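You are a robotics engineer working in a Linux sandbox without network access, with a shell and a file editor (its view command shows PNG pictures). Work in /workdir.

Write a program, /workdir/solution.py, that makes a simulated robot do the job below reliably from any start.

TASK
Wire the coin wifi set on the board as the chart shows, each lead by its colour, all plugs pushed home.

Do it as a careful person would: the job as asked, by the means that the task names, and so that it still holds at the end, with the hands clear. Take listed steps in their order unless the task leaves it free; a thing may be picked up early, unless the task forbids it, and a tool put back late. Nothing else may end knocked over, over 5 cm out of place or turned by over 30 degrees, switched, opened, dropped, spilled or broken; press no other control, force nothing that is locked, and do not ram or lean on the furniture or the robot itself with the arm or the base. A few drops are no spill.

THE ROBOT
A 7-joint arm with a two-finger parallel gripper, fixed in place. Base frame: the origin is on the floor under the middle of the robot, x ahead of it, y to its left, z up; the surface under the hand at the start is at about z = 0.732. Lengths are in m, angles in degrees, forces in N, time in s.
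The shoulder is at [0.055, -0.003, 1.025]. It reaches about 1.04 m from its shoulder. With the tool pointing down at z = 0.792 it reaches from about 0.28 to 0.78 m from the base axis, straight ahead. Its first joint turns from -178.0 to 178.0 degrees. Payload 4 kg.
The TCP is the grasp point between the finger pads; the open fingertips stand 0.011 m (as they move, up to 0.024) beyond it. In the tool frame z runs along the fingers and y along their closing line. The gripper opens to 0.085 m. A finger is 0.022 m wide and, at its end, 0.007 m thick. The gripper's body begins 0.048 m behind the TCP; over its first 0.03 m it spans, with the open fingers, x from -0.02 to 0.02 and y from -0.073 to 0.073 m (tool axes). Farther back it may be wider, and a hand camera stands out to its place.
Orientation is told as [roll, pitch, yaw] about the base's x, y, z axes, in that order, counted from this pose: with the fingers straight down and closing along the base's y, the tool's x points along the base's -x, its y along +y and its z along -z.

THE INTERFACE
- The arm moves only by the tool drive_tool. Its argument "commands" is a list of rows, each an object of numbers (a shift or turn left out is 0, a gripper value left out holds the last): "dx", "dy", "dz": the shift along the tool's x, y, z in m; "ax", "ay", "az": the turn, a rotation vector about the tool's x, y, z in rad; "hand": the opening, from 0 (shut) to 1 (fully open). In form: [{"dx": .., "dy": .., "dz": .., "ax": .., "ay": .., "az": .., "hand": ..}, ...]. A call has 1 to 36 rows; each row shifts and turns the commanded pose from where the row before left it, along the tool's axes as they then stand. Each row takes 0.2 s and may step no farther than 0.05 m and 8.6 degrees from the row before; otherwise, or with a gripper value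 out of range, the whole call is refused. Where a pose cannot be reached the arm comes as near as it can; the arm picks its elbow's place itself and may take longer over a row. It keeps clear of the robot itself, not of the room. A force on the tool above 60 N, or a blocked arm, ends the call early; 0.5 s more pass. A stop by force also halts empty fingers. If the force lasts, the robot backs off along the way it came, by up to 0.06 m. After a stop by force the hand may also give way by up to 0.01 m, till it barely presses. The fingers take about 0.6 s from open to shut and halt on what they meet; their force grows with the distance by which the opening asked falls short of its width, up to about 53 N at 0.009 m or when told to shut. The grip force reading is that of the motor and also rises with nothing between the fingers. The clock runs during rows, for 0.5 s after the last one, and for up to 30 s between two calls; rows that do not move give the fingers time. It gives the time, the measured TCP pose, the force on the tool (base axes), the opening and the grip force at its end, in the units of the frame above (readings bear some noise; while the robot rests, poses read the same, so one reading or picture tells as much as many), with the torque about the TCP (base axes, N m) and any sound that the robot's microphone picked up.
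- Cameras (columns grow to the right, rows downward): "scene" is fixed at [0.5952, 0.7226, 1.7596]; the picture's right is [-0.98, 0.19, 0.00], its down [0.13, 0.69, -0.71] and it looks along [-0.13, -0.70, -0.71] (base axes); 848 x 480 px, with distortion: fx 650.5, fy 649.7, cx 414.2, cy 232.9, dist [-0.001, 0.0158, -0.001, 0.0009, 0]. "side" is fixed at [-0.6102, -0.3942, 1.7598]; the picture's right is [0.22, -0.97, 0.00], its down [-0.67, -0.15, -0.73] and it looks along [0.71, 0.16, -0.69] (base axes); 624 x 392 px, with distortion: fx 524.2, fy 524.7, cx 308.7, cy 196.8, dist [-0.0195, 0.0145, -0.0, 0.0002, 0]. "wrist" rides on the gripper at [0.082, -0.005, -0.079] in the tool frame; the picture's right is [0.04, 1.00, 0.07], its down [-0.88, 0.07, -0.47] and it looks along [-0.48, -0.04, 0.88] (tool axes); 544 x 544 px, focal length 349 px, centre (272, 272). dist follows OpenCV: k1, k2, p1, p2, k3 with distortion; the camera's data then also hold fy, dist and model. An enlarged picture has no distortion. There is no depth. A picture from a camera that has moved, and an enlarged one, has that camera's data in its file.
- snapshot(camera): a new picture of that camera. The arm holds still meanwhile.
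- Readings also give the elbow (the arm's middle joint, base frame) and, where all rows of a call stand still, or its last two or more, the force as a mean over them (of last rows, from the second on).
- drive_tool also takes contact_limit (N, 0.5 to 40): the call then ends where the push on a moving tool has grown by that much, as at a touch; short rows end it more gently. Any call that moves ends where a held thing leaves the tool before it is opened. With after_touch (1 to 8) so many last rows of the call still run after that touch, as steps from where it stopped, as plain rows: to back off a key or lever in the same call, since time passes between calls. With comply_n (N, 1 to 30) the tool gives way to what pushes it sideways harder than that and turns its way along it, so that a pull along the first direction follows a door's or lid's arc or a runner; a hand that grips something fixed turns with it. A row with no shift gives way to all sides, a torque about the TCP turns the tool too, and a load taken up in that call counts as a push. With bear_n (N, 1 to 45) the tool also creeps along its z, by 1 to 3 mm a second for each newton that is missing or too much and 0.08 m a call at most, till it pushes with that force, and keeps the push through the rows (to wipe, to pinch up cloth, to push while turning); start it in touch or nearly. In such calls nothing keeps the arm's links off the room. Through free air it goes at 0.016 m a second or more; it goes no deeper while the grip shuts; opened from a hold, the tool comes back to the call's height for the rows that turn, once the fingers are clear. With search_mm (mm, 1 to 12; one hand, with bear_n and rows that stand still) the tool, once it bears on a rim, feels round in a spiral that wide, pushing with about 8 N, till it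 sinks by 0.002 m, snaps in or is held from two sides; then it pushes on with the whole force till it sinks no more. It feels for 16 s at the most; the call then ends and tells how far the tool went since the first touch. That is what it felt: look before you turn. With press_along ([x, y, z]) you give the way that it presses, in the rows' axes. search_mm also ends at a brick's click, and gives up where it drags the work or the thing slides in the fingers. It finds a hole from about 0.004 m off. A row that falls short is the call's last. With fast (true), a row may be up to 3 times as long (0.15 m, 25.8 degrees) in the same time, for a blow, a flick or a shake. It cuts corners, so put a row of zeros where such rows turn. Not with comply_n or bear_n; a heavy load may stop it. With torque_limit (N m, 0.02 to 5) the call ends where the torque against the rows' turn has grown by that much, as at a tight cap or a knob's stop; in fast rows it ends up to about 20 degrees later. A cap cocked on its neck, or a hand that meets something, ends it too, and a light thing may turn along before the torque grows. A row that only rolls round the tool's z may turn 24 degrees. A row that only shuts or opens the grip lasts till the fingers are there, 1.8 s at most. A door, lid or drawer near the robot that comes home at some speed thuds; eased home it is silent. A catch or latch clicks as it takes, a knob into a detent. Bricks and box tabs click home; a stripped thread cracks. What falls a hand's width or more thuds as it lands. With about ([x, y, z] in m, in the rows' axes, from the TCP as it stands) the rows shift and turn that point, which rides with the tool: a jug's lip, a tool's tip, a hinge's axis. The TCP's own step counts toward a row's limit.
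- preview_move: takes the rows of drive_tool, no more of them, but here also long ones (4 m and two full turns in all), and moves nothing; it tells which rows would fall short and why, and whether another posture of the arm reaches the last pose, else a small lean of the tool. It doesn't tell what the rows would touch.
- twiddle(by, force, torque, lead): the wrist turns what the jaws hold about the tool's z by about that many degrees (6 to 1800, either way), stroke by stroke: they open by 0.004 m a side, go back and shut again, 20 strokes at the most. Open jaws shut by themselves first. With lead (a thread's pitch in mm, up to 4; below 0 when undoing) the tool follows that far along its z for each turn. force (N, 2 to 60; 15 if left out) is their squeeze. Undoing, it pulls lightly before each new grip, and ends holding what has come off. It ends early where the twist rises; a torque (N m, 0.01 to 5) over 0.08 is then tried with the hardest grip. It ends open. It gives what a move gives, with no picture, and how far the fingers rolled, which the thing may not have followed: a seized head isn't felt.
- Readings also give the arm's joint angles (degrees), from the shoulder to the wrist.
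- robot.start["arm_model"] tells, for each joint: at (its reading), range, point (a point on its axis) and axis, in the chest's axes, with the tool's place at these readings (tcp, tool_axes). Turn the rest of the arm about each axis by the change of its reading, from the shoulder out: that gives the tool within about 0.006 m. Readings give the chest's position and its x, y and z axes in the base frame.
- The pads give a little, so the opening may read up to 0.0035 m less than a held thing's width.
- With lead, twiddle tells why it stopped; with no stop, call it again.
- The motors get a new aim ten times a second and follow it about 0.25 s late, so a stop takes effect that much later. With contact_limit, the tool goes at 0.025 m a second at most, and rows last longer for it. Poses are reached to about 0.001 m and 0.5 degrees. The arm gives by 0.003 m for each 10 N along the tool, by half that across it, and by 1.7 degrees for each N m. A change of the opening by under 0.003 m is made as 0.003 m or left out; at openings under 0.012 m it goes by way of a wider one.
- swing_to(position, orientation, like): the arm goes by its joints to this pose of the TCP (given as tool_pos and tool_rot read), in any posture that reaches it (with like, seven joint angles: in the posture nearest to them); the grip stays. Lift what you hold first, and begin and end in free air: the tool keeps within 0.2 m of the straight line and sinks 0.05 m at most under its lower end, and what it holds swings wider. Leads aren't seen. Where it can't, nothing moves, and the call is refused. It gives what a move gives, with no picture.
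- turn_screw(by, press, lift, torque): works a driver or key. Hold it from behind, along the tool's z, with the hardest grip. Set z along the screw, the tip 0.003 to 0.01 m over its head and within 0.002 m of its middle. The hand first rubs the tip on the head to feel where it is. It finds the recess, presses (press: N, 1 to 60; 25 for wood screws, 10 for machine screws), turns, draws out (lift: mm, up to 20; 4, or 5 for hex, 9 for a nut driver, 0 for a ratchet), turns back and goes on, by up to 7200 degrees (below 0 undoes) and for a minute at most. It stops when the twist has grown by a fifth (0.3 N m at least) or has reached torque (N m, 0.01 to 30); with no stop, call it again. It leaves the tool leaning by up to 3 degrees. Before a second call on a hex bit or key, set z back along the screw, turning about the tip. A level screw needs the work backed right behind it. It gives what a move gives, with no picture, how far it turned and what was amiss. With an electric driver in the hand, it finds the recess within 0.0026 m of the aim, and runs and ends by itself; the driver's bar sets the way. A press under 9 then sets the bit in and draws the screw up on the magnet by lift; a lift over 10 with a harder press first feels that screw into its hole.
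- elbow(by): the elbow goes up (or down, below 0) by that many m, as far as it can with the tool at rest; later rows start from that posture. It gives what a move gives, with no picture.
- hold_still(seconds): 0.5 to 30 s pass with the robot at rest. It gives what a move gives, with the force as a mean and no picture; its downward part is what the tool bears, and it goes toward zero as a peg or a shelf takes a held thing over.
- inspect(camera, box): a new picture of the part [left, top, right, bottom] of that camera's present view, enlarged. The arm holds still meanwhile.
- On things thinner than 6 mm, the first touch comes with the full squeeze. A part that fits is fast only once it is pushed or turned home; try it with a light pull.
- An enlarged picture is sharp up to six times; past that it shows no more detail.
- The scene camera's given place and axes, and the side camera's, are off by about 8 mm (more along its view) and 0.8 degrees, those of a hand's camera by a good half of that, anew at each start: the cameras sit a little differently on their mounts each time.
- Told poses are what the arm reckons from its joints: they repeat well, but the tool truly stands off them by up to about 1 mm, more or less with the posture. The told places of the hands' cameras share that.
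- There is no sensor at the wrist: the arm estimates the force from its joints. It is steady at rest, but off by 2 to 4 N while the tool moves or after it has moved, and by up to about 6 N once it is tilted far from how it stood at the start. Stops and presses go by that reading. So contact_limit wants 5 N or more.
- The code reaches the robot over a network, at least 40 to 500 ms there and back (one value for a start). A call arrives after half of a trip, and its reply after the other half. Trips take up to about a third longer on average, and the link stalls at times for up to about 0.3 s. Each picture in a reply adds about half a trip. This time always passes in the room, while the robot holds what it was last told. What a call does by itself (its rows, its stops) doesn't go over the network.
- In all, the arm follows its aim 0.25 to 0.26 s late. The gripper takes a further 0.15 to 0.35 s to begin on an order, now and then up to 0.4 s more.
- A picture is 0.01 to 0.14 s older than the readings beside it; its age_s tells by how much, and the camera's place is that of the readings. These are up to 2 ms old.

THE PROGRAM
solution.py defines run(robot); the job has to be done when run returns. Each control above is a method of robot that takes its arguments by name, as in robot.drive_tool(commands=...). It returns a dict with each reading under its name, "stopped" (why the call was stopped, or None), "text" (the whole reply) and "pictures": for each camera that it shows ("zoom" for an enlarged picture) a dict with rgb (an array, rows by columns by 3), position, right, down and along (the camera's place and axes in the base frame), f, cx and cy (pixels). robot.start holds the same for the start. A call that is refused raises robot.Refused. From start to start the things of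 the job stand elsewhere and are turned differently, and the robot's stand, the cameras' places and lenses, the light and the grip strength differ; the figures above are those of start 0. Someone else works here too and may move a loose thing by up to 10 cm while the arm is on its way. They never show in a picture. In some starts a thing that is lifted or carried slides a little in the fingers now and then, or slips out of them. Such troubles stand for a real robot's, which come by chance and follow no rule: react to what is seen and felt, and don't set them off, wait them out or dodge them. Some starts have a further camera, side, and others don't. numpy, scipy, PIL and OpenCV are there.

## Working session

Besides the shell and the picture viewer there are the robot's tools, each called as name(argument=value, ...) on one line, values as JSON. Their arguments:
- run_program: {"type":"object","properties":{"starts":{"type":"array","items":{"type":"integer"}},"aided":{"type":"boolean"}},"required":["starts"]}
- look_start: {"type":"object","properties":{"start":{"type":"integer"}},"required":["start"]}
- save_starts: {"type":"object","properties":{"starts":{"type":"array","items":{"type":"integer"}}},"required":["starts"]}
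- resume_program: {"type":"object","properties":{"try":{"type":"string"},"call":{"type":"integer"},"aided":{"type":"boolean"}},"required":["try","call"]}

Start 0 reads:
time: 0.0
tool_pos: [0.3036, -0.3995, 1.0206]
tool_rot: [-0.1, -0.1, -0.1]
wrist_force: [0.0, 0.0, 0.0]
wrist_torque: [0.0, 0.0, 0.0]
gripper_width: 0.0853
grasp_force: 0.0
joint angles: [-58.8, 22.9, -0.1, 82.3, 0.0, 74.6, -121.3]
elbow: [0.14, -0.1428, 1.412]
chest position: [-0.0002, -0.0001, 1.0249]
chest axes: [[1.0, -0.0003, 0.0], [0.0003, 1.0, 0.0], [0.0, 0.0, 1.0]]
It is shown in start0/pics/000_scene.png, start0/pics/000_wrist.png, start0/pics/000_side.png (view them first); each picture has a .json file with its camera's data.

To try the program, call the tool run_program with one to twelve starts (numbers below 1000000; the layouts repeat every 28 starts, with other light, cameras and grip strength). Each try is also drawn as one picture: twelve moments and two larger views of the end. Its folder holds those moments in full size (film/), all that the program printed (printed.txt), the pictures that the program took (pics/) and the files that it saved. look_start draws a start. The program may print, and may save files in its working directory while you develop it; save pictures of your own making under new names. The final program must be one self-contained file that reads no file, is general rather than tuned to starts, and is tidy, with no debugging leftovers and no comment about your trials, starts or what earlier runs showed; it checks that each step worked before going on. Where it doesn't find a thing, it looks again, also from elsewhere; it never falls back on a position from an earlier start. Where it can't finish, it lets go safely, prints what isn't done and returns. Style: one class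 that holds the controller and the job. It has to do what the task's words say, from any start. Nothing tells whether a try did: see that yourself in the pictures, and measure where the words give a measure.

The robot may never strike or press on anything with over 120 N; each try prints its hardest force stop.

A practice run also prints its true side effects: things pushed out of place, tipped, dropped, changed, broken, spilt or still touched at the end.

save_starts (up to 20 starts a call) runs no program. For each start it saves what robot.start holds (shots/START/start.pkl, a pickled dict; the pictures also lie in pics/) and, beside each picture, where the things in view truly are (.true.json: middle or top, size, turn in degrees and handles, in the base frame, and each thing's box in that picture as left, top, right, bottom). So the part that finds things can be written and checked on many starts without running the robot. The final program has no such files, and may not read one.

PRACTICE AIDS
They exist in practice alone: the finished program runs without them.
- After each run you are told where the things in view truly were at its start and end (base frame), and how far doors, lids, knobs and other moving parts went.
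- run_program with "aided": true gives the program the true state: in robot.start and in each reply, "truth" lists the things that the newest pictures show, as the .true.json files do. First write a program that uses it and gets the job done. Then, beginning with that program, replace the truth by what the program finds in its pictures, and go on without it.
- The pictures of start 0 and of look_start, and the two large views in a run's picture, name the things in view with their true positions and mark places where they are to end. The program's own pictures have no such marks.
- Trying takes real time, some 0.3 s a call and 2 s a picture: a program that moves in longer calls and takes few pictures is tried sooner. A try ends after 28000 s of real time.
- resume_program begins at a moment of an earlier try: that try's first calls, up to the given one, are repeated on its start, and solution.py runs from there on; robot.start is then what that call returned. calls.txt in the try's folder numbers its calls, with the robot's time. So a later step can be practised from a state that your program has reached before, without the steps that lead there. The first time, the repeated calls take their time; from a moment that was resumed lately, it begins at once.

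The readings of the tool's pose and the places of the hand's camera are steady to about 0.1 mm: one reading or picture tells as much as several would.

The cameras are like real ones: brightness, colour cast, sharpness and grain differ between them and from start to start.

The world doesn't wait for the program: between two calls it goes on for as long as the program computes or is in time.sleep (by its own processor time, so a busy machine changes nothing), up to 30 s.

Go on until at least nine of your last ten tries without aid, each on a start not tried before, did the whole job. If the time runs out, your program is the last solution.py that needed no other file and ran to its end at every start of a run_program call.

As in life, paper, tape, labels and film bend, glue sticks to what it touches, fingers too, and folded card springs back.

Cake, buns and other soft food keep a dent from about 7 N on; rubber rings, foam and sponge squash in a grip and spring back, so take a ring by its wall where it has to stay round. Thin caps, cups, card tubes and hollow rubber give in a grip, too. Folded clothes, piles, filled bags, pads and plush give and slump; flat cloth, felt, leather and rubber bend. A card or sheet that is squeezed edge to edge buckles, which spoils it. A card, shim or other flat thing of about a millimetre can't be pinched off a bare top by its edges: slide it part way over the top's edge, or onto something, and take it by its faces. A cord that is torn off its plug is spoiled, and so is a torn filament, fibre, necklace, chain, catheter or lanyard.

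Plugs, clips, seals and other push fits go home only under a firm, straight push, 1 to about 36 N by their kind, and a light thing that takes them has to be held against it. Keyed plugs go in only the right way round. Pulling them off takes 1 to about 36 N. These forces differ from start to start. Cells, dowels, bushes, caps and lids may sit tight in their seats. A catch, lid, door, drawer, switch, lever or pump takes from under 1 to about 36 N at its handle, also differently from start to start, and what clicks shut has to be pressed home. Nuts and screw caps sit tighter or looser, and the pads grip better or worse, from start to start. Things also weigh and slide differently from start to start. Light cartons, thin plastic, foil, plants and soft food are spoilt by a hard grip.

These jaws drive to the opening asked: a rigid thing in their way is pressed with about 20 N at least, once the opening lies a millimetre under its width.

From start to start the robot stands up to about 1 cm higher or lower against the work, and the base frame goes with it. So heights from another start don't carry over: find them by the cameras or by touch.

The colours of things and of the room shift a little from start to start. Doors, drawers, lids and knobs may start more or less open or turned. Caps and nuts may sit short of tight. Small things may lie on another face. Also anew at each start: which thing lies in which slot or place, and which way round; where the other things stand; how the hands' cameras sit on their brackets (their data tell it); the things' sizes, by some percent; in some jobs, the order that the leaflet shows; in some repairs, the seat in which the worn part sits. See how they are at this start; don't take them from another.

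```bash
cd /workdir; ls -laR . | head -50; for f in start0/pics/*.json; do echo $f; cat $f; echo; done; nproc; free -g; python3 -c "import cv2, scipy, numpy; print(cv2.__version__, scipy.__version__, numpy.__version__)"
```

```text
.:
total 16
drwxr-xr-x  4 agent agent 4096 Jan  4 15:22 .
drwxr-xr-x 22 root  root  4096 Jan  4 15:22 ..
drwxr-xr-x  2 agent agent 4096 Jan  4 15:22 pics
drwxr-xr-x  3 agent agent 4096 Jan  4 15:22 start0

./pics:
total 8
drwxr-xr-x 2 agent agent 4096 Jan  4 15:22 .
drwxr-xr-x 4 agent agent 4096 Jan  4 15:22 ..

./start0:
total 12
drwxr-xr-x 3 agent agent 4096 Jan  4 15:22 .
drwxr-xr-x 4 agent agent 4096 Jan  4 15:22 ..
drwxr-xr-x 2 agent agent 4096 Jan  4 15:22 pics

./start0/pics:
total 1460
drwxr-xr-x 2 agent agent   4096 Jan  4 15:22 .
drwxr-xr-x 3 agent agent   4096 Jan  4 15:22 ..
-rw-r--r-- 1 agent agent    275 Jan  1  1970 000_scene.json
-rw-r--r-- 1 agent agent 605318 Jan  1  1970 000_scene.png
-rw-r--r-- 1 agent agent    274 Jan  1  1970 000_side.json
-rw-r--r-- 1 agent agent 393826 Jan  1  1970 000_side.png
-rw-r--r-- 1 agent agent    198 Jan  1  1970 000_wrist.json
-rw-r--r-- 1 agent agent 468211 Jan  1  1970 000_wrist.png
start0/pics/000_scene.json
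{"position": [0.5952, 0.7226, 1.7596], "right": [-0.9822, 0.1881, 0.0], "down": [0.1326, 0.6927, -0.7089], "along": [-0.1333, -0.6963, -0.7053], "f": 650.5, "cx": 414.2, "cy": 232.9, "fy": 649.7, "dist": [-0.001, 0.0158, -0.001, 0.0009, 0], "model": "radial", "age_s": 0.098}
start0/pics/000_side.json
{"position": [-0.6102, -0.3942, 1.7598], "right": [0.2227, -0.9749, 0.0], "down": [-0.6681, -0.1526, -0.7283], "along": [0.71, 0.1622, -0.6853], "f": 524.2, "cx": 308.7, "cy": 196.8, "fy": 524.7, "dist": [-0.0195, 0.0145, -0.0, 0.0002, 0], "model": "radial", "age_s": 0.085}
start0/pics/000_wrist.json
{"position": [0.2207, -0.4044, 1.0988], "right": [-0.044, 0.9962, -0.0751], "down": [0.8764, 0.0745, 0.476], "along": [0.4798, -0.0448, -0.8763], "f": 349.0, "cx": 272.0, "cy": 272.0, "age_s": 0.09}
2
               total        used        free      shared  buff/cache   available
Mem:               3           0           3           0           0           3
Swap:              0           0           0
4.12.0 1.16.1 2.3.5
```

View /workdir/start0/pics/000_scene.png

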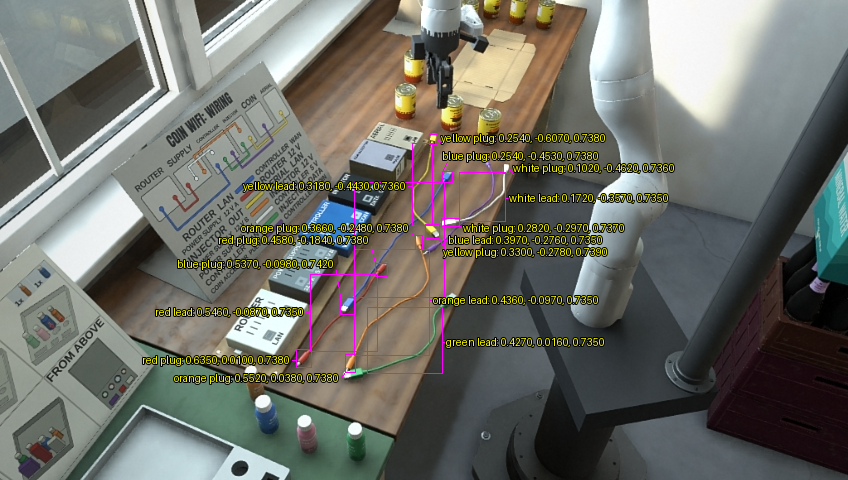

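View /workdir/start0/pics/000_wrist.png

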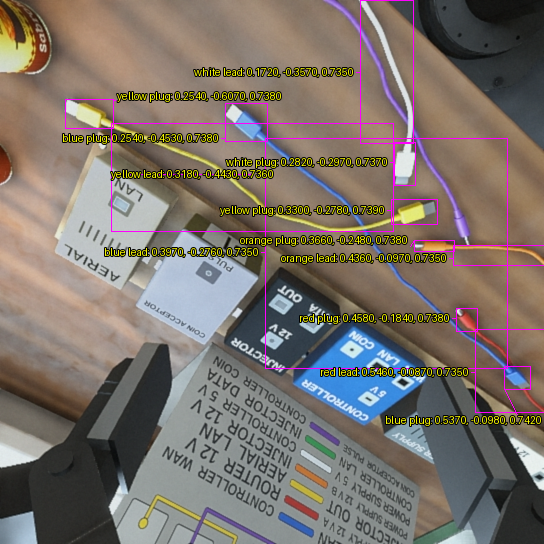

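View /workdir/start0/pics/000_side.png

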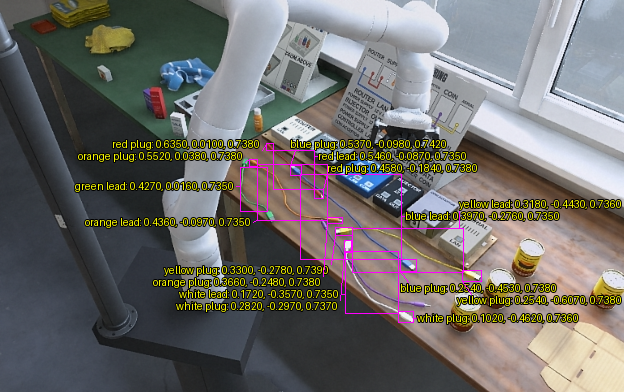

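save_starts(starts=[0,1,2,3,4,5,6,7,8,9,10,11,12,13,14,15,16,17,18,19])

```text
shots/0: start.pkl, pics/000_scene.true.json, pics/000_wrist.true.json, pics/000_side.true.json
shots/1: start.pkl, pics/000_scene.true.json, pics/000_wrist.true.json, pics/000_side.true.json
shots/2: start.pkl, pics/000_scene.true.json, pics/000_wrist.true.json, pics/000_side.true.json
shots/3: start.pkl, pics/000_scene.true.json, pics/000_wrist.true.json, pics/000_side.true.json
shots/4: start.pkl, pics/000_scene.true.json, pics/000_wrist.true.json, pics/000_side.true.json
shots/5: start.pkl, pics/000_scene.true.json, pics/000_wrist.true.json, pics/000_side.true.json
shots/6: start.pkl, pics/000_scene.true.json, pics/000_wrist.true.json, pics/000_side.true.json
shots/7: start.pkl, pics/000_scene.true.json, pics/000_wrist.true.json, pics/000_side.true.json
shots/8: start.pkl, pics/000_scene.true.json, pics/000_wrist.true.json, pics/000_side.true.json
shots/9: start.pkl, pics/000_scene.true.json, pics/000_wrist.true.json, pics/000_side.true.json
shots/10: start.pkl, pics/000_scene.true.json, pics/000_wrist.true.json, pics/000_side.true.json
shots/11: start.pkl, pics/000_scene.true.json, pics/000_wrist.true.json, pics/000_side.true.json
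shots/12: start.pkl, pics/000_scene.true.json, pics/000_wrist.true.json, pics/000_side.true.json
shots/13: start.pkl, pics/000_scene.true.json, pics/000_wrist.true.json, pics/000_side.true.json
shots/14: start.pkl, pics/000_scene.true.json, pics/000_wrist.true.json, pics/000_side.true.json
shots/15: start.pkl, pics/000_scene.true.json, pics/000_wrist.true.json, pics/000_side.true.json
start 16: the simulator could not run this start; take another
shots/17: start.pkl, pics/000_scene.true.json, pics/000_wrist.true.json, pics/000_side.true.json
shots/18: start.pkl, pics/000_scene.true.json, pics/000_wrist.true.json, pics/000_side.true.json
shots/19: start.pkl, pics/000_scene.true.json, pics/000_wrist.true.json, pics/000_side.true.json
```

```bash
cd /workdir; ls -R shots | head -40; cat shots/0/pics/*scene*.true.json
```

```text
shots:
0
1
10
11
12
13
14
15
17
18
19
2
3
4
5
6
7
8
9

shots/0:
pics
start.pkl

shots/0/pics:
000_scene.json
000_scene.png
000_scene.true.json
000_side.json
000_side.png
000_side.true.json
000_wrist.json
000_wrist.png
000_wrist.true.json

shots/1:
pics
start.pkl

{"time_s": 0.0, "things": [{"name": "blue lead", "centre": [0.397, -0.276, 0.735], "corners": [[0.525, -0.114, 0.741], [0.525, -0.114, 0.741], [0.266, -0.436, 0.738], [0.266, -0.436, 0.738]], "top_z": 0.741, "box": [354, 182, 444, 297]}, {"name": "blue plug", "centre": [0.537, -0.098, 0.742], "size": [0.015, 0.012, 0.044], "yaw": -39.0, "tilt": 92, "foot_top_z": [0.734, 0.75], "box": [340, 297, 355, 314]}, {"name": "blue plug", "centre": [0.254, -0.453, 0.738], "size": [0.015, 0.012, 0.044], "yaw": 144.0, "tilt": 90, "foot_top_z": [0.732, 0.744], "box": [442, 171, 452, 182]}, {"name": "red lead", "centre": [0.546, -0.087, 0.735], "corners": [[0.623, -0.003, 0.738], [0.623, -0.003, 0.738],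 [0.47, -0.171, 0.738], [0.47, -0.171, 0.738]], "top_z": 0.738, "box": [310, 274, 377, 351]}, {"name": "red plug", "centre": [0.635, 0.01, 0.738], "size": [0.011, 0.011, 0.041], "yaw": -42.0, "tilt": 90, "foot_top_z": [0.732, 0.743], "box": [296, 349, 311, 367]}, {"name": "red plug", "centre": [0.458, -0.184, 0.738], "size": [0.011, 0.011, 0.041], "yaw": 138.0, "tilt": 90, "foot_top_z": [0.732, 0.743], "box": [375, 263, 387, 276]}, {"name": "yellow lead", "centre": [0.318, -0.443, 0.736], "corners": [[0.262, -0.588, 0.738], [0.338, -0.296, 0.739], [0.338, -0.296, 0.739], [0.262, -0.588, 0.738]], "top_z": 0.74, "box": [412, 143, 432, 225]}, {"name": "yellow plug", "centre": [0.33, -0.278, 0.739], "size": [0.015, 0.012, 0.044], "yaw": 24.0, "tilt": 88, "foot_top_z": [0.732, 0.745], "box": [425, 224, 439, 238]}, {"name": "yellow plug", "centre": [0.254, -0.607, 0.738], "size": [0.015, 0.012, 0.044], "yaw": 159.0, "tilt": 90, "foot_top_z": [0.732, 0.744], "box": [429, 134, 437, 144]}, {"name": "orange lead", "centre": [0.436, -0.097, 0.735], "corners": [[0.543, 0.022, 0.738], [0.543, 0.022, 0.738], [0.365, -0.229, 0.738], [0.365, -0.229, 0.738]], "top_z": 0.738, "box": [354, 249, 429, 355]}, {"name": "orange plug", "centre": [0.552, 0.038, 0.738], "size": [0.011, 0.011, 0.041], "yaw": -29.0, "tilt": 90, "foot_top_z": [0.732, 0.743], "box": [345, 354, 355, 372]}, {"name": "orange plug", "centre": [0.366, -0.248, 0.738], "size": [0.011, 0.011, 0.041], "yaw": -178.0, "tilt": 90, "foot_top_z": [0.732, 0.743], "box": [415, 235, 422, 249]}, {"name": "white lead", "centre": [0.172, -0.357, 0.735], "corners": [[0.264, -0.298, 0.738], [0.264, -0.298, 0.738], [0.109, -0.447, 0.736], [0.109, -0.447, 0.736]], "top_z": 0.738, "box": [459, 172, 505, 221]}, {"name": "white plug", "centre":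 [0.282, -0.297, 0.737], "size": [0.016, 0.009, 0.04], "yaw": -88.0, "tilt": 88, "foot_top_z": [0.732, 0.742], "box": [441, 218, 459, 226]}, {"name": "white plug", "centre": [0.102, -0.462, 0.736], "size": [0.012, 0.008, 0.038], "yaw": 155.0, "tilt": 90, "foot_top_z": [0.732, 0.74], "box": [503, 163, 509, 173]}, {"name": "green lead", "centre": [0.427, 0.016, 0.735], "corners": [[0.525, 0.06, 0.738], [0.525, 0.06, 0.738], [0.357, -0.062, 0.738], [0.357, -0.062, 0.738]], "top_z": 0.738, "box": [367, 307, 442, 373]}]}
```

save_starts(starts=[20,21,22,23,24,25,26,27])

```text
shots/20: start.pkl, pics/000_scene.true.json, pics/000_wrist.true.json, pics/000_side.true.json
shots/21: start.pkl, pics/000_scene.true.json, pics/000_wrist.true.json, pics/000_side.true.json
shots/22: start.pkl, pics/000_scene.true.json, pics/000_wrist.true.json, pics/000_side.true.json
shots/23: start.pkl, pics/000_scene.true.json, pics/000_wrist.true.json, pics/000_side.true.json
shots/24: start.pkl, pics/000_scene.true.json, pics/000_wrist.true.json, pics/000_side.true.json
shots/25: start.pkl, pics/000_scene.true.json, pics/000_wrist.true.json, pics/000_side.true.json
shots/26: start.pkl, pics/000_scene.true.json, pics/000_wrist.true.json, pics/000_side.true.json
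shots/27: start.pkl, pics/000_scene.true.json, pics/000_wrist.true.json, pics/000_side.true.json
```

```bash
cd /workdir; python3 -c "
import pickle, json
s=pickle.load(open('shots/0/start.pkl','rb'))
for k,v in s.items():
    if k!='pictures': print(k, v)
for k,v in s['pictures'].items():
    print(k, {a:(b if a!='rgb' else b.shape) for a,b in v.items()})
for c in ['wrist','side']:
    for t in json.load(open(f'shots/0/pics/000_{c}.true.json'))['things']: print(c,t)
"
python3 -c "
import cv2, numpy as np
ims=[cv2.imread(f'shots/{i}/pics/000_scene.png') for i in [0,1,2,3,4,5]]
print([i.shape for i in ims])
ims=[cv2.resize(i,(848,480)) for i in ims]
cv2.imwrite('pics/m1.png',np.vstack([np.hstack(ims[i:i+2]) for i in (0,2,4)]))
"
```

```text
stopped None
text time: 0.0
tool_pos: [0.3036, -0.3995, 1.0206]
tool_rot: [-0.1, -0.1, -0.1]
wrist_force: [0.0, 0.0, 0.0]
wrist_torque: [0.0, 0.0, 0.0]
gripper_width: 0.0853
grasp_force: 0.0
joint angles: [-58.8, 22.9, -0.1, 82.3, 0.0, 74.6, -121.3]
elbow: [0.14, -0.1428, 1.412]
chest position: [-0.0002, -0.0001, 1.0249]
chest axes: [[1.0, -0.0003, 0.0], [0.0003, 1.0, 0.0], [0.0, 0.0, 1.0]]
time 0.0
tool_pos [0.3036, -0.3995, 1.0206]
tool_rot [-0.1, -0.1, -0.1]
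wrist_force [0.0, 0.0, 0.0]
wrist_torque [0.0, 0.0, 0.0]
gripper_width 0.0853
grasp_force 0.0
joint angles [-58.8, 22.9, -0.1, 82.3, 0.0, 74.6, -121.3]
elbow [0.14, -0.1428, 1.412]
chest position [-0.0002, -0.0001, 1.0249]
chest axes [[1.0, -0.0003, 0.0], [0.0003, 1.0, 0.0], [0.0, 0.0, 1.0]]
arm_model {'at': [-58.84, 22.87, -0.08, 82.34, 0.0, 74.64, -121.34], 'range': [[-175.0, 175.0], [-126.0, 126.0], [-175.0, 175.0], [2.0, 145.0], [-175.0, 175.0], [-117.0, 117.0], [-175.0, 175.0]], 'point': [[0.06, 0.0, -0.1284], [0.0554, -0.0028, 0.0], [0.0923, -0.0761, 0.1938], [0.14, -0.1427, 0.3877], [0.2498, -0.3114, 0.333], [0.3029, -0.3987, 0.3052], [0.3034, -0.3989, 0.1377]], 'axis': [[0.0, 0.0, 1.0], [0.8557, 0.5174, 0.0], [-0.2011, 0.3326, -0.9214], [0.8551, 0.5185, 0.0005], [-0.5005, 0.8251, 0.2624], [0.8551, 0.5185, 0.0006], [-0.0018, 0.0019, 1.0]], 'slides': [False, False, False, False, False, False, False], 'tcp': [0.3036, -0.3992, -0.0043], 'tool_axes': [[-1.0, 0.0019, -0.0018], [0.0019, 1.0, -0.0019], [0.0018, -0.0019, -1.0]]}
scene {'position': array([0.5952, 0.7226, 1.7596]), 'right': array([-0.9822,  0.1881,  0.    ]), 'down': array([ 0.1326,  0.6927, -0.7089]), 'along': array([-0.1333, -0.6963, -0.7053]), 'f': 650.5, 'cx': 414.2, 'cy': 232.9, 'fy': 649.7, 'dist': array([-0.001 ,  0.0158, -0.001 ,  0.0009,  0.    ]), 'model': 'radial', 'age_s': 0.098, 'rgb': (480, 848, 3)}
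wrist {'position': array([ 0.2207, -0.4044,  1.0988]), 'right': array([-0.044 ,  0.9962, -0.0751]), 'down': array([0.8764, 0.0745, 0.476 ]), 'along': array([ 0.4798, -0.0448, -0.8763]), 'f': 349.0, 'cx': 272.0, 'cy': 272.0, 'age_s': 0.09, 'rgb': (544, 544, 3)}
side {'position': array([-0.6102, -0.3942,  1.7598]), 'right': array([ 0.2227, -0.9749,  0.    ]), 'down': array([-0.6681, -0.1526, -0.7283]), 'along': array([ 0.71  ,  0.1622, -0.6853]), 'f': 524.2, 'cx': 308.7, 'cy': 196.8, 'fy': 524.7, 'dist': array([-0.0195,  0.0145, -0.    ,  0.0002,  0.    ]), 'model': 'radial', 'age_s': 0.085, 'rgb': (392, 624, 3)}
wrist {'name': 'blue lead', 'centre': [0.397, -0.276, 0.735], 'corners': [[0.525, -0.114, 0.741], [0.525, -0.114, 0.741], [0.266, -0.436, 0.738], [0.266, -0.436, 0.738]], 'top_z': 0.741, 'box': [265, 138, 507, 368]}
wrist {'name': 'blue plug', 'centre': [0.537, -0.098, 0.742], 'size': [0.015, 0.012, 0.044], 'yaw': -39.0, 'tilt': 92, 'foot_top_z': [0.734, 0.75], 'box': [504, 366, 530, 389]}
wrist {'name': 'blue plug', 'centre': [0.254, -0.453, 0.738], 'size': [0.015, 0.012, 0.044], 'yaw': 144.0, 'tilt': 90, 'foot_top_z': [0.732, 0.744], 'box': [225, 103, 267, 141]}
wrist {'name': 'red lead', 'centre': [0.546, -0.087, 0.735], 'corners': [[0.623, -0.003, 0.738], [0.623, -0.003, 0.738], [0.47, -0.171, 0.738], [0.47, -0.171, 0.738]], 'top_z': 0.738, 'box': [475, 329, 544, 412]}
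wrist {'name': 'red plug', 'centre': [0.635, 0.01, 0.738], 'size': [0.011, 0.011, 0.041], 'yaw': -42.0, 'tilt': 90, 'foot_top_z': [0.732, 0.743]}
wrist {'name': 'red plug', 'centre': [0.458, -0.184, 0.738], 'size': [0.011, 0.011, 0.041], 'yaw': 138.0, 'tilt': 90, 'foot_top_z': [0.732, 0.743], 'box': [456, 308, 477, 331]}
wrist {'name': 'yellow lead', 'centre': [0.318, -0.443, 0.736], 'corners': [[0.262, -0.588, 0.738], [0.338, -0.296, 0.739], [0.338, -0.296, 0.739], [0.262, -0.588, 0.738]], 'top_z': 0.74, 'box': [111, 123, 393, 231]}
wrist {'name': 'yellow plug', 'centre': [0.33, -0.278, 0.739], 'size': [0.015, 0.012, 0.044], 'yaw': 24.0, 'tilt': 88, 'foot_top_z': [0.732, 0.745], 'box': [391, 199, 437, 224]}
wrist {'name': 'yellow plug', 'centre': [0.254, -0.607, 0.738], 'size': [0.015, 0.012, 0.044], 'yaw': 159.0, 'tilt': 90, 'foot_top_z': [0.732, 0.744], 'box': [65, 99, 113, 128]}
wrist {'name': 'orange lead', 'centre': [0.436, -0.097, 0.735], 'corners': [[0.543, 0.022, 0.738], [0.543, 0.022, 0.738], [0.365, -0.229, 0.738], [0.365, -0.229, 0.738]], 'top_z': 0.738, 'box': [453, 245, 544, 265]}
wrist {'name': 'orange plug', 'centre': [0.552, 0.038, 0.738], 'size': [0.011, 0.011, 0.041], 'yaw': -29.0, 'tilt': 90, 'foot_top_z': [0.732, 0.743]}
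wrist {'name': 'orange plug', 'centre': [0.366, -0.248, 0.738], 'size': [0.011, 0.011, 0.041], 'yaw': -178.0, 'tilt': 90, 'foot_top_z': [0.732, 0.743], 'box': [414, 240, 454, 251]}
wrist {'name': 'white lead', 'centre': [0.172, -0.357, 0.735], 'corners': [[0.264, -0.298, 0.738], [0.264, -0.298, 0.738], [0.109, -0.447, 0.736], [0.109, -0.447, 0.736]], 'top_z': 0.738, 'box': [360, 0, 413, 143]}
wrist {'name': 'white plug', 'centre': [0.282, -0.297, 0.737], 'size': [0.016, 0.009, 0.04], 'yaw': -88.0, 'tilt': 88, 'foot_top_z': [0.732, 0.742], 'box': [394, 142, 415, 185]}
wrist {'name': 'white plug', 'centre': [0.102, -0.462, 0.736], 'size': [0.012, 0.008, 0.038], 'yaw': 155.0, 'tilt': 90, 'foot_top_z': [0.732, 0.74]}
wrist {'name': 'green lead', 'centre': [0.427, 0.016, 0.735], 'corners': [[0.525, 0.06, 0.738], [0.525, 0.06, 0.738], [0.357, -0.062, 0.738], [0.357, -0.062, 0.738]], 'top_z': 0.738}
side {'name': 'blue lead', 'centre': [0.397, -0.276, 0.735], 'corners': [[0.525, -0.114, 0.741], [0.525, -0.114, 0.741], [0.266, -0.436, 0.738], [0.266, -0.436, 0.738]], 'top_z': 0.741, 'box': [300, 174, 401, 259]}
side {'name': 'blue plug', 'centre': [0.537, -0.098, 0.742], 'size': [0.015, 0.012, 0.044], 'yaw': -39.0, 'tilt': 92, 'foot_top_z': [0.734, 0.75], 'box': [290, 165, 301, 175]}
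side {'name': 'blue plug', 'centre': [0.254, -0.453, 0.738], 'size': [0.015, 0.012, 0.044], 'yaw': 144.0, 'tilt': 90, 'foot_top_z': [0.732, 0.744], 'box': [400, 259, 416, 271]}
side {'name': 'red lead', 'centre': [0.546, -0.087, 0.735], 'corners': [[0.623, -0.003, 0.738], [0.623, -0.003, 0.738], [0.47, -0.171, 0.738], [0.47, -0.171, 0.738]], 'top_z': 0.738, 'box': [273, 150, 314, 189]}
side {'name': 'red plug', 'centre': [0.635, 0.01, 0.738], 'size': [0.011, 0.011, 0.041], 'yaw': -42.0, 'tilt': 90, 'foot_top_z': [0.732, 0.743], 'box': [266, 143, 273, 150]}
side {'name': 'red plug', 'centre': [0.458, -0.184, 0.738], 'size': [0.011, 0.011, 0.041], 'yaw': 138.0, 'tilt': 90, 'foot_top_z': [0.732, 0.743], 'box': [314, 189, 323, 198]}
side {'name': 'yellow lead', 'centre': [0.318, -0.443, 0.736], 'corners': [[0.262, -0.588, 0.738], [0.338, -0.296, 0.739], [0.338, -0.296, 0.739], [0.262, -0.588, 0.738]], 'top_z': 0.74, 'box': [352, 228, 463, 272]}
side {'name': 'yellow plug', 'centre': [0.33, -0.278, 0.739], 'size': [0.015, 0.012, 0.044], 'yaw': 24.0, 'tilt': 88, 'foot_top_z': [0.732, 0.745], 'box': [335, 227, 352, 235]}
side {'name': 'yellow plug', 'centre': [0.254, -0.607, 0.738], 'size': [0.015, 0.012, 0.044], 'yaw': 159.0, 'tilt': 90, 'foot_top_z': [0.732, 0.744], 'box': [462, 270, 481, 281]}
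side {'name': 'orange lead', 'centre': [0.436, -0.097, 0.735], 'corners': [[0.543, 0.022, 0.738], [0.543, 0.022, 0.738], [0.365, -0.229, 0.738], [0.365, -0.229, 0.738]], 'top_z': 0.738, 'box': [257, 164, 327, 220]}
side {'name': 'orange plug', 'centre': [0.552, 0.038, 0.738], 'size': [0.011, 0.011, 0.041], 'yaw': -29.0, 'tilt': 90, 'foot_top_z': [0.732, 0.743], 'box': [249, 159, 257, 166]}
side {'name': 'orange plug', 'centre': [0.366, -0.248, 0.738], 'size': [0.011, 0.011, 0.041], 'yaw': -178.0, 'tilt': 90, 'foot_top_z': [0.732, 0.743], 'box': [327, 217, 342, 223]}
side {'name': 'white lead', 'centre': [0.172, -0.357, 0.735], 'corners': [[0.264, -0.298, 0.738], [0.264, -0.298, 0.738], [0.109, -0.447, 0.736], [0.109, -0.447, 0.736]], 'top_z': 0.738, 'box': [345, 251, 398, 313]}
side {'name': 'white plug', 'centre': [0.282, -0.297, 0.737], 'size': [0.016, 0.009, 0.04], 'yaw': -88.0, 'tilt': 88, 'foot_top_z': [0.732, 0.742], 'box': [344, 240, 351, 252]}
side {'name': 'white plug', 'centre': [0.102, -0.462, 0.736], 'size': [0.012, 0.008, 0.038], 'yaw': 155.0, 'tilt': 90, 'foot_top_z': [0.732, 0.74], 'box': [398, 311, 413, 322]}
side {'name': 'green lead', 'centre': [0.427, 0.016, 0.735], 'corners': [[0.525, 0.06, 0.738], [0.525, 0.06, 0.738], [0.357, -0.062, 0.738], [0.357, -0.062, 0.738]], 'top_z': 0.738, 'box': [240, 167, 267, 211]}
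[(480, 848, 3), (480, 848, 3), (480, 848, 3), (480, 848, 3), (480, 848, 3), (480, 848, 3)]
```

View /workdir/pics/m1.png

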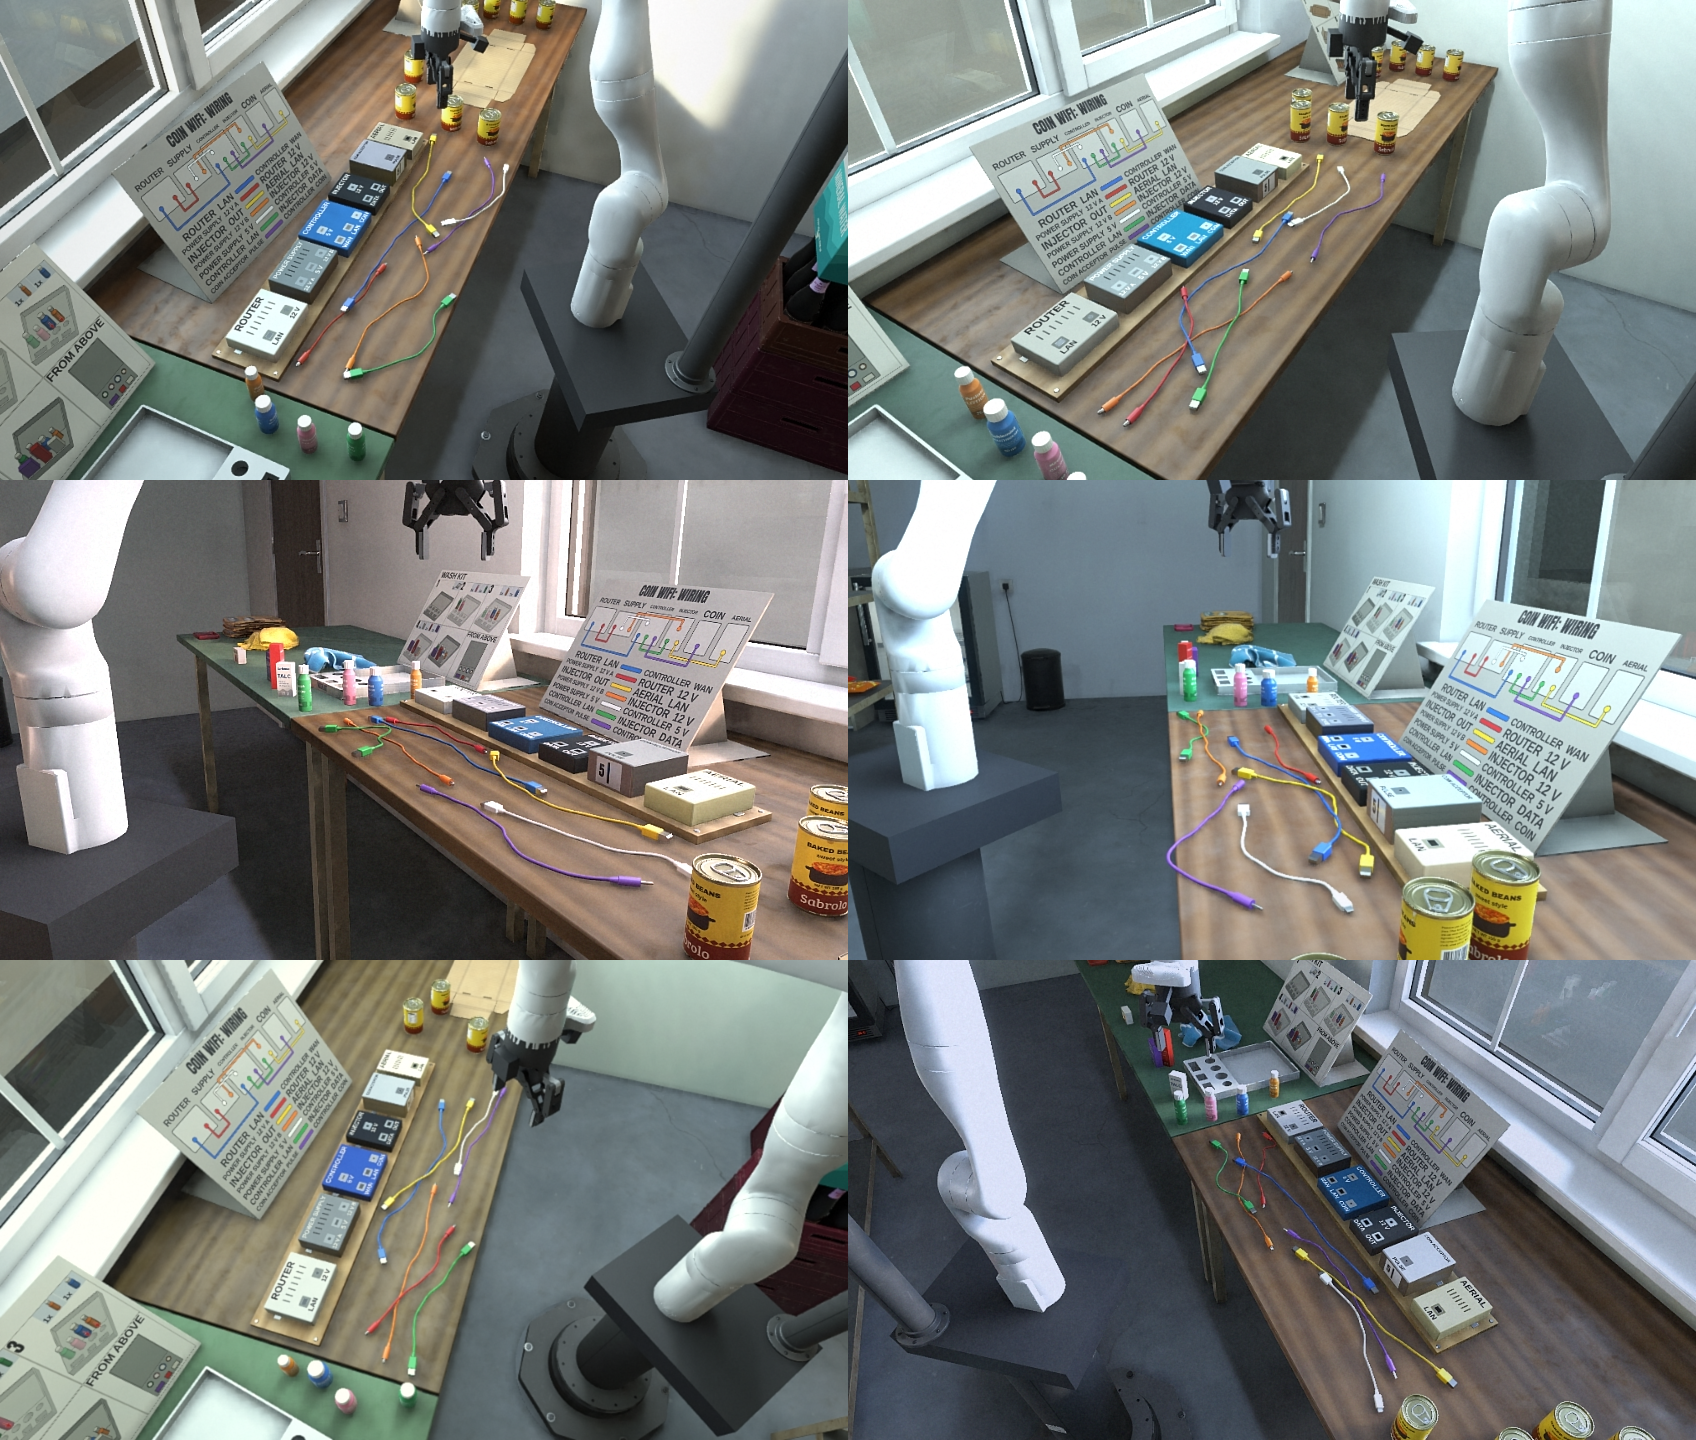

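```bash
cd /workdir; python3 -c "
import cv2, numpy as np
for n,L in [('m2',[6,7,8,9,10,11,12,13]),('m3',[14,15,17,18,19,20,21,22]),('m4',[23,24,25,26,27,27])]:
    ims=[cv2.imread(f'shots/{i}/pics/000_scene.png') for i in L]
    print([i.shape for i in ims])
    ims=[cv2.resize(i,(848,480)) for i in ims]
    cv2.imwrite(f'pics/{n}.png',np.vstack([np.hstack(ims[i:i+2]) for i in range(0,len(L),2)]))
"
python3 -c "
import pickle, json, os
for i in range(28):
    if not os.path.exists(f'shots/{i}/start.pkl'): continue
    s=pickle.load(open(f'shots/{i}/start.pkl','rb'))
    w=s['pictures']['wrist']
    print(i, s['tool_pos'], s['tool_rot'], s['joint angles'], s['chest position'], list(s['pictures']), w['rgb'].shape, w['f'], w.get('dist'))
"

```

```text
[(480, 848, 3), (480, 848, 3), (480, 848, 3), (480, 848, 3), (480, 848, 3), (480, 848, 3), (480, 848, 3), (480, 848, 3)]
[(480, 848, 3), (480, 848, 3), (480, 848, 3), (480, 848, 3), (480, 848, 3), (480, 848, 3), (480, 848, 3), (480, 848, 3)]
[(480, 848, 3), (480, 848, 3), (480, 848, 3), (480, 848, 3), (480, 848, 3), (480, 848, 3)]
0 [0.3036, -0.3995, 1.0206] [-0.1, -0.1, -0.1] [-58.8, 22.9, -0.1, 82.3, 0.0, 74.6, -121.3] [-0.0002, -0.0001, 1.0249] ['scene', 'wrist', 'side'] (544, 544, 3) 349.0 None
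1 [0.1891, -0.4193, 0.998] [-0.1, 0.0, 0.0] [-72.8, 20.1, 0.4, 90.8, -0.1, 69.0, -106.8] [-0.0, 0.0, 1.0248] ['scene', 'wrist', 'side'] (544, 544, 3) 350.3 None
2 [0.4515, -0.3022, 1.0558] [0.0, 0.1, 0.0] [-23.1, 26.4, 24.5, 72.0, -10.7, 83.8, -133.4] [-0.0, -0.0001, 1.0247] ['scene', 'wrist', 'side'] (544, 544, 3) 358.5 None
3 [0.4669, -0.278, 1.0671] [0.0, 0.0, 0.0] [-17.0, 26.4, 29.6, 70.8, -12.7, 86.0, -135.1] [-0.0, -0.0, 1.0249] ['scene', 'wrist', 'side'] (544, 544, 3) 406.0 None
4 [0.2239, -0.3677, 1.0619] [0.0, 0.0, 0.0] [-64.4, 13.0, 2.3, 88.6, -0.5, 78.5, -113.3] [-0.0, 0.0, 1.0249] ['scene', 'wrist', 'side'] (544, 544, 3) 360.4 None
5 [0.4033, -0.2211, 1.0959] [0.0, 0.0, 0.0] [-9.1, 13.8, 31.5, 83.1, -7.2, 85.1, -139.4] [-0.0, 0.0001, 1.0248] ['scene', 'wrist', 'side'] (544, 544, 3) 340.3 None
6 [0.1813, -0.4222, 1.0725] [0.2, 0.1, 0.0] [-72.7, 17.8, 2.0, 80.2, -0.5, 82.2, -105.3] [-0.0001, 0.0, 1.0247] ['scene', 'wrist', 'side'] (544, 544, 3) 392.3 None
7 [0.3297, -0.3585, 1.0345] [0.0, -0.1, 0.0] [-52.5, 19.9, 1.1, 84.1, -0.4, 75.9, -126.4] [-0.0, -0.0002, 1.0247] ['scene', 'wrist', 'side'] (544, 544, 3) 392.1 None
8 [0.4869, -0.2415, 1.0185] [0.0, 0.0, 0.0] [-7.7, 28.3, 35.9, 78.6, -16.5, 78.3, -136.3] [-0.0, 0.0002, 1.0249] ['scene', 'wrist', 'side'] (544, 544, 3) 340.7 None
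9 [0.3216, -0.3287, 1.0307] [0.0, 0.0, 0.1] [-50.7, 16.3, 1.3, 90.0, -0.4, 73.7, -127.9] [-0.0001, -0.0001, 1.0248] ['scene', 'wrist', 'side'] (544, 544, 3) 375.7 None
10 [0.337, -0.3131, 1.0471] [0.0, 0.0, -0.1] [-48.3, 15.5, 0.5, 88.1, -0.1, 76.4, -131.2] [0.0001, 0.0, 1.025] ['scene', 'wrist', 'side'] (544, 544, 3) 391.0 None
11 [0.3137, -0.3359, 1.0174] [0.0, 0.0, 0.1] [-52.5, 17.0, 0.8, 91.6, -0.3, 71.4, -126.6] [0.0001, -0.0001, 1.0248] ['scene', 'wrist', 'side'] (544, 544, 3) 418.3 None
12 [0.4602, -0.0092, 1.0703] [0.1, -0.1, 0.0] [125.3, -42.4, 80.9, 89.5, 42.1, 96.4, 138.2] [-0.0, 0.0, 1.0249] ['scene', 'wrist', 'side'] (544, 544, 3) 356.2 None
13 [0.4596, -0.0287, 1.0704] [0.1, -0.1, -0.1] [123.2, -44.3, 78.8, 89.3, 43.8, 98.1, 139.1] [0.0, -0.0001, 1.025] ['scene', 'wrist', 'side'] (544, 544, 3) 367.3 None
14 [0.1177, -0.4446, 1.0575] [0.0, 0.0, 0.0] [-82.2, 19.2, 0.9, 80.9, -0.3, 79.9, -97.0] [-0.0, 0.0002, 1.0247] ['scene', 'wrist', 'side'] (544, 544, 3) 397.3 None
15 [0.4187, 0.0881, 1.0905] [0.0, 0.1, 0.0] [-40.0, 23.3, -78.0, 88.1, 22.8, 87.1, 141.7] [0.0002, -0.0, 1.0248] ['scene', 'wrist', 'side'] (544, 544, 3) 392.7 None
17 [0.3051, -0.3204, 1.0946] [0.0, 0.0, 0.1] [-52.0, 12.4, 1.0, 83.3, -0.2, 84.3, -127.0] [-0.0, 0.0001, 1.0249] ['scene', 'wrist', 'side'] (544, 544, 3) 344.5 None
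18 [0.0329, -0.467, 1.0036] [0.0, 0.0, -0.1] [-93.1, 23.6, 0.5, 84.4, -0.2, 72.0, -86.5] [-0.0, -0.0, 1.0249] ['scene', 'wrist', 'side'] (544, 544, 3) 372.5 None
19 [0.1738, -0.4161, 1.0893] [0.0, -0.1, -0.1] [-59.7, 16.5, 21.4, 79.7, -6.1, 84.9, -99.3] [0.0, 0.0001, 1.0249] ['scene', 'wrist', 'side'] (544, 544, 3) 343.8 None
20 [0.2307, -0.3975, 1.0843] [0.0, 0.0, 0.0] [-52.1, 16.8, 20.8, 80.2, -5.9, 84.1, -107.3] [-0.0001, -0.0001, 1.0247] ['scene', 'wrist', 'side'] (544, 544, 3) 383.4 None
21 [0.3279, -0.3963, 1.0278] [0.1, 0.0, 0.1] [-40.2, 25.0, 24.9, 79.5, -10.5, 77.9, -114.6] [-0.0001, 0.0002, 1.0249] ['scene', 'wrist', 'side'] (544, 544, 3) 346.3 None
22 [0.429, -0.0831, 1.0773] [0.1, 0.0, -0.1] [19.6, 10.2, 39.8, 91.5, -6.7, 80.7, -159.3] [-0.0002, 0.0001, 1.0249] ['scene', 'wrist', 'side'] (544, 544, 3) 338.1 None
23 [0.4427, 0.0435, 1.0871] [0.0, -0.1, 0.0] [-45.3, 31.8, -86.4, 86.2, 31.7, 91.3, 140.3] [-0.0, -0.0002, 1.0247] ['scene', 'wrist', 'side'] (544, 544, 3) 345.1 None
24 [0.4295, -0.1648, 1.0771] [-0.1, 0.0, -0.1] [-1.7, 13.3, 29.2, 86.9, -6.4, 81.4, -149.0] [0.0, -0.0001, 1.0248] ['scene', 'wrist', 'side'] (544, 544, 3) 377.5 None
25 [0.1121, -0.403, 1.0438] [0.0, 0.0, -0.1] [-82.7, 14.1, 0.1, 90.6, 0.0, 75.4, -97.2] [0.0001, -0.0001, 1.0247] ['scene', 'wrist', 'side'] (544, 544, 3) 389.2 None
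26 [0.4632, -0.2854, 1.0602] [0.0, 0.0, 0.0] [-19.3, 26.5, 27.1, 71.5, -11.8, 84.7, -135.0] [-0.0001, 0.0001, 1.0247] ['scene', 'wrist', 'side'] (544, 544, 3) 394.0 None
27 [0.332, -0.3181, 1.0609] [0.0, 0.0, 0.0] [-49.4, 15.1, 0.4, 85.9, -0.1, 78.9, -130.2] [-0.0, 0.0002, 1.0248] ['scene', 'wrist', 'side'] (544, 544, 3) 368.3 None
```

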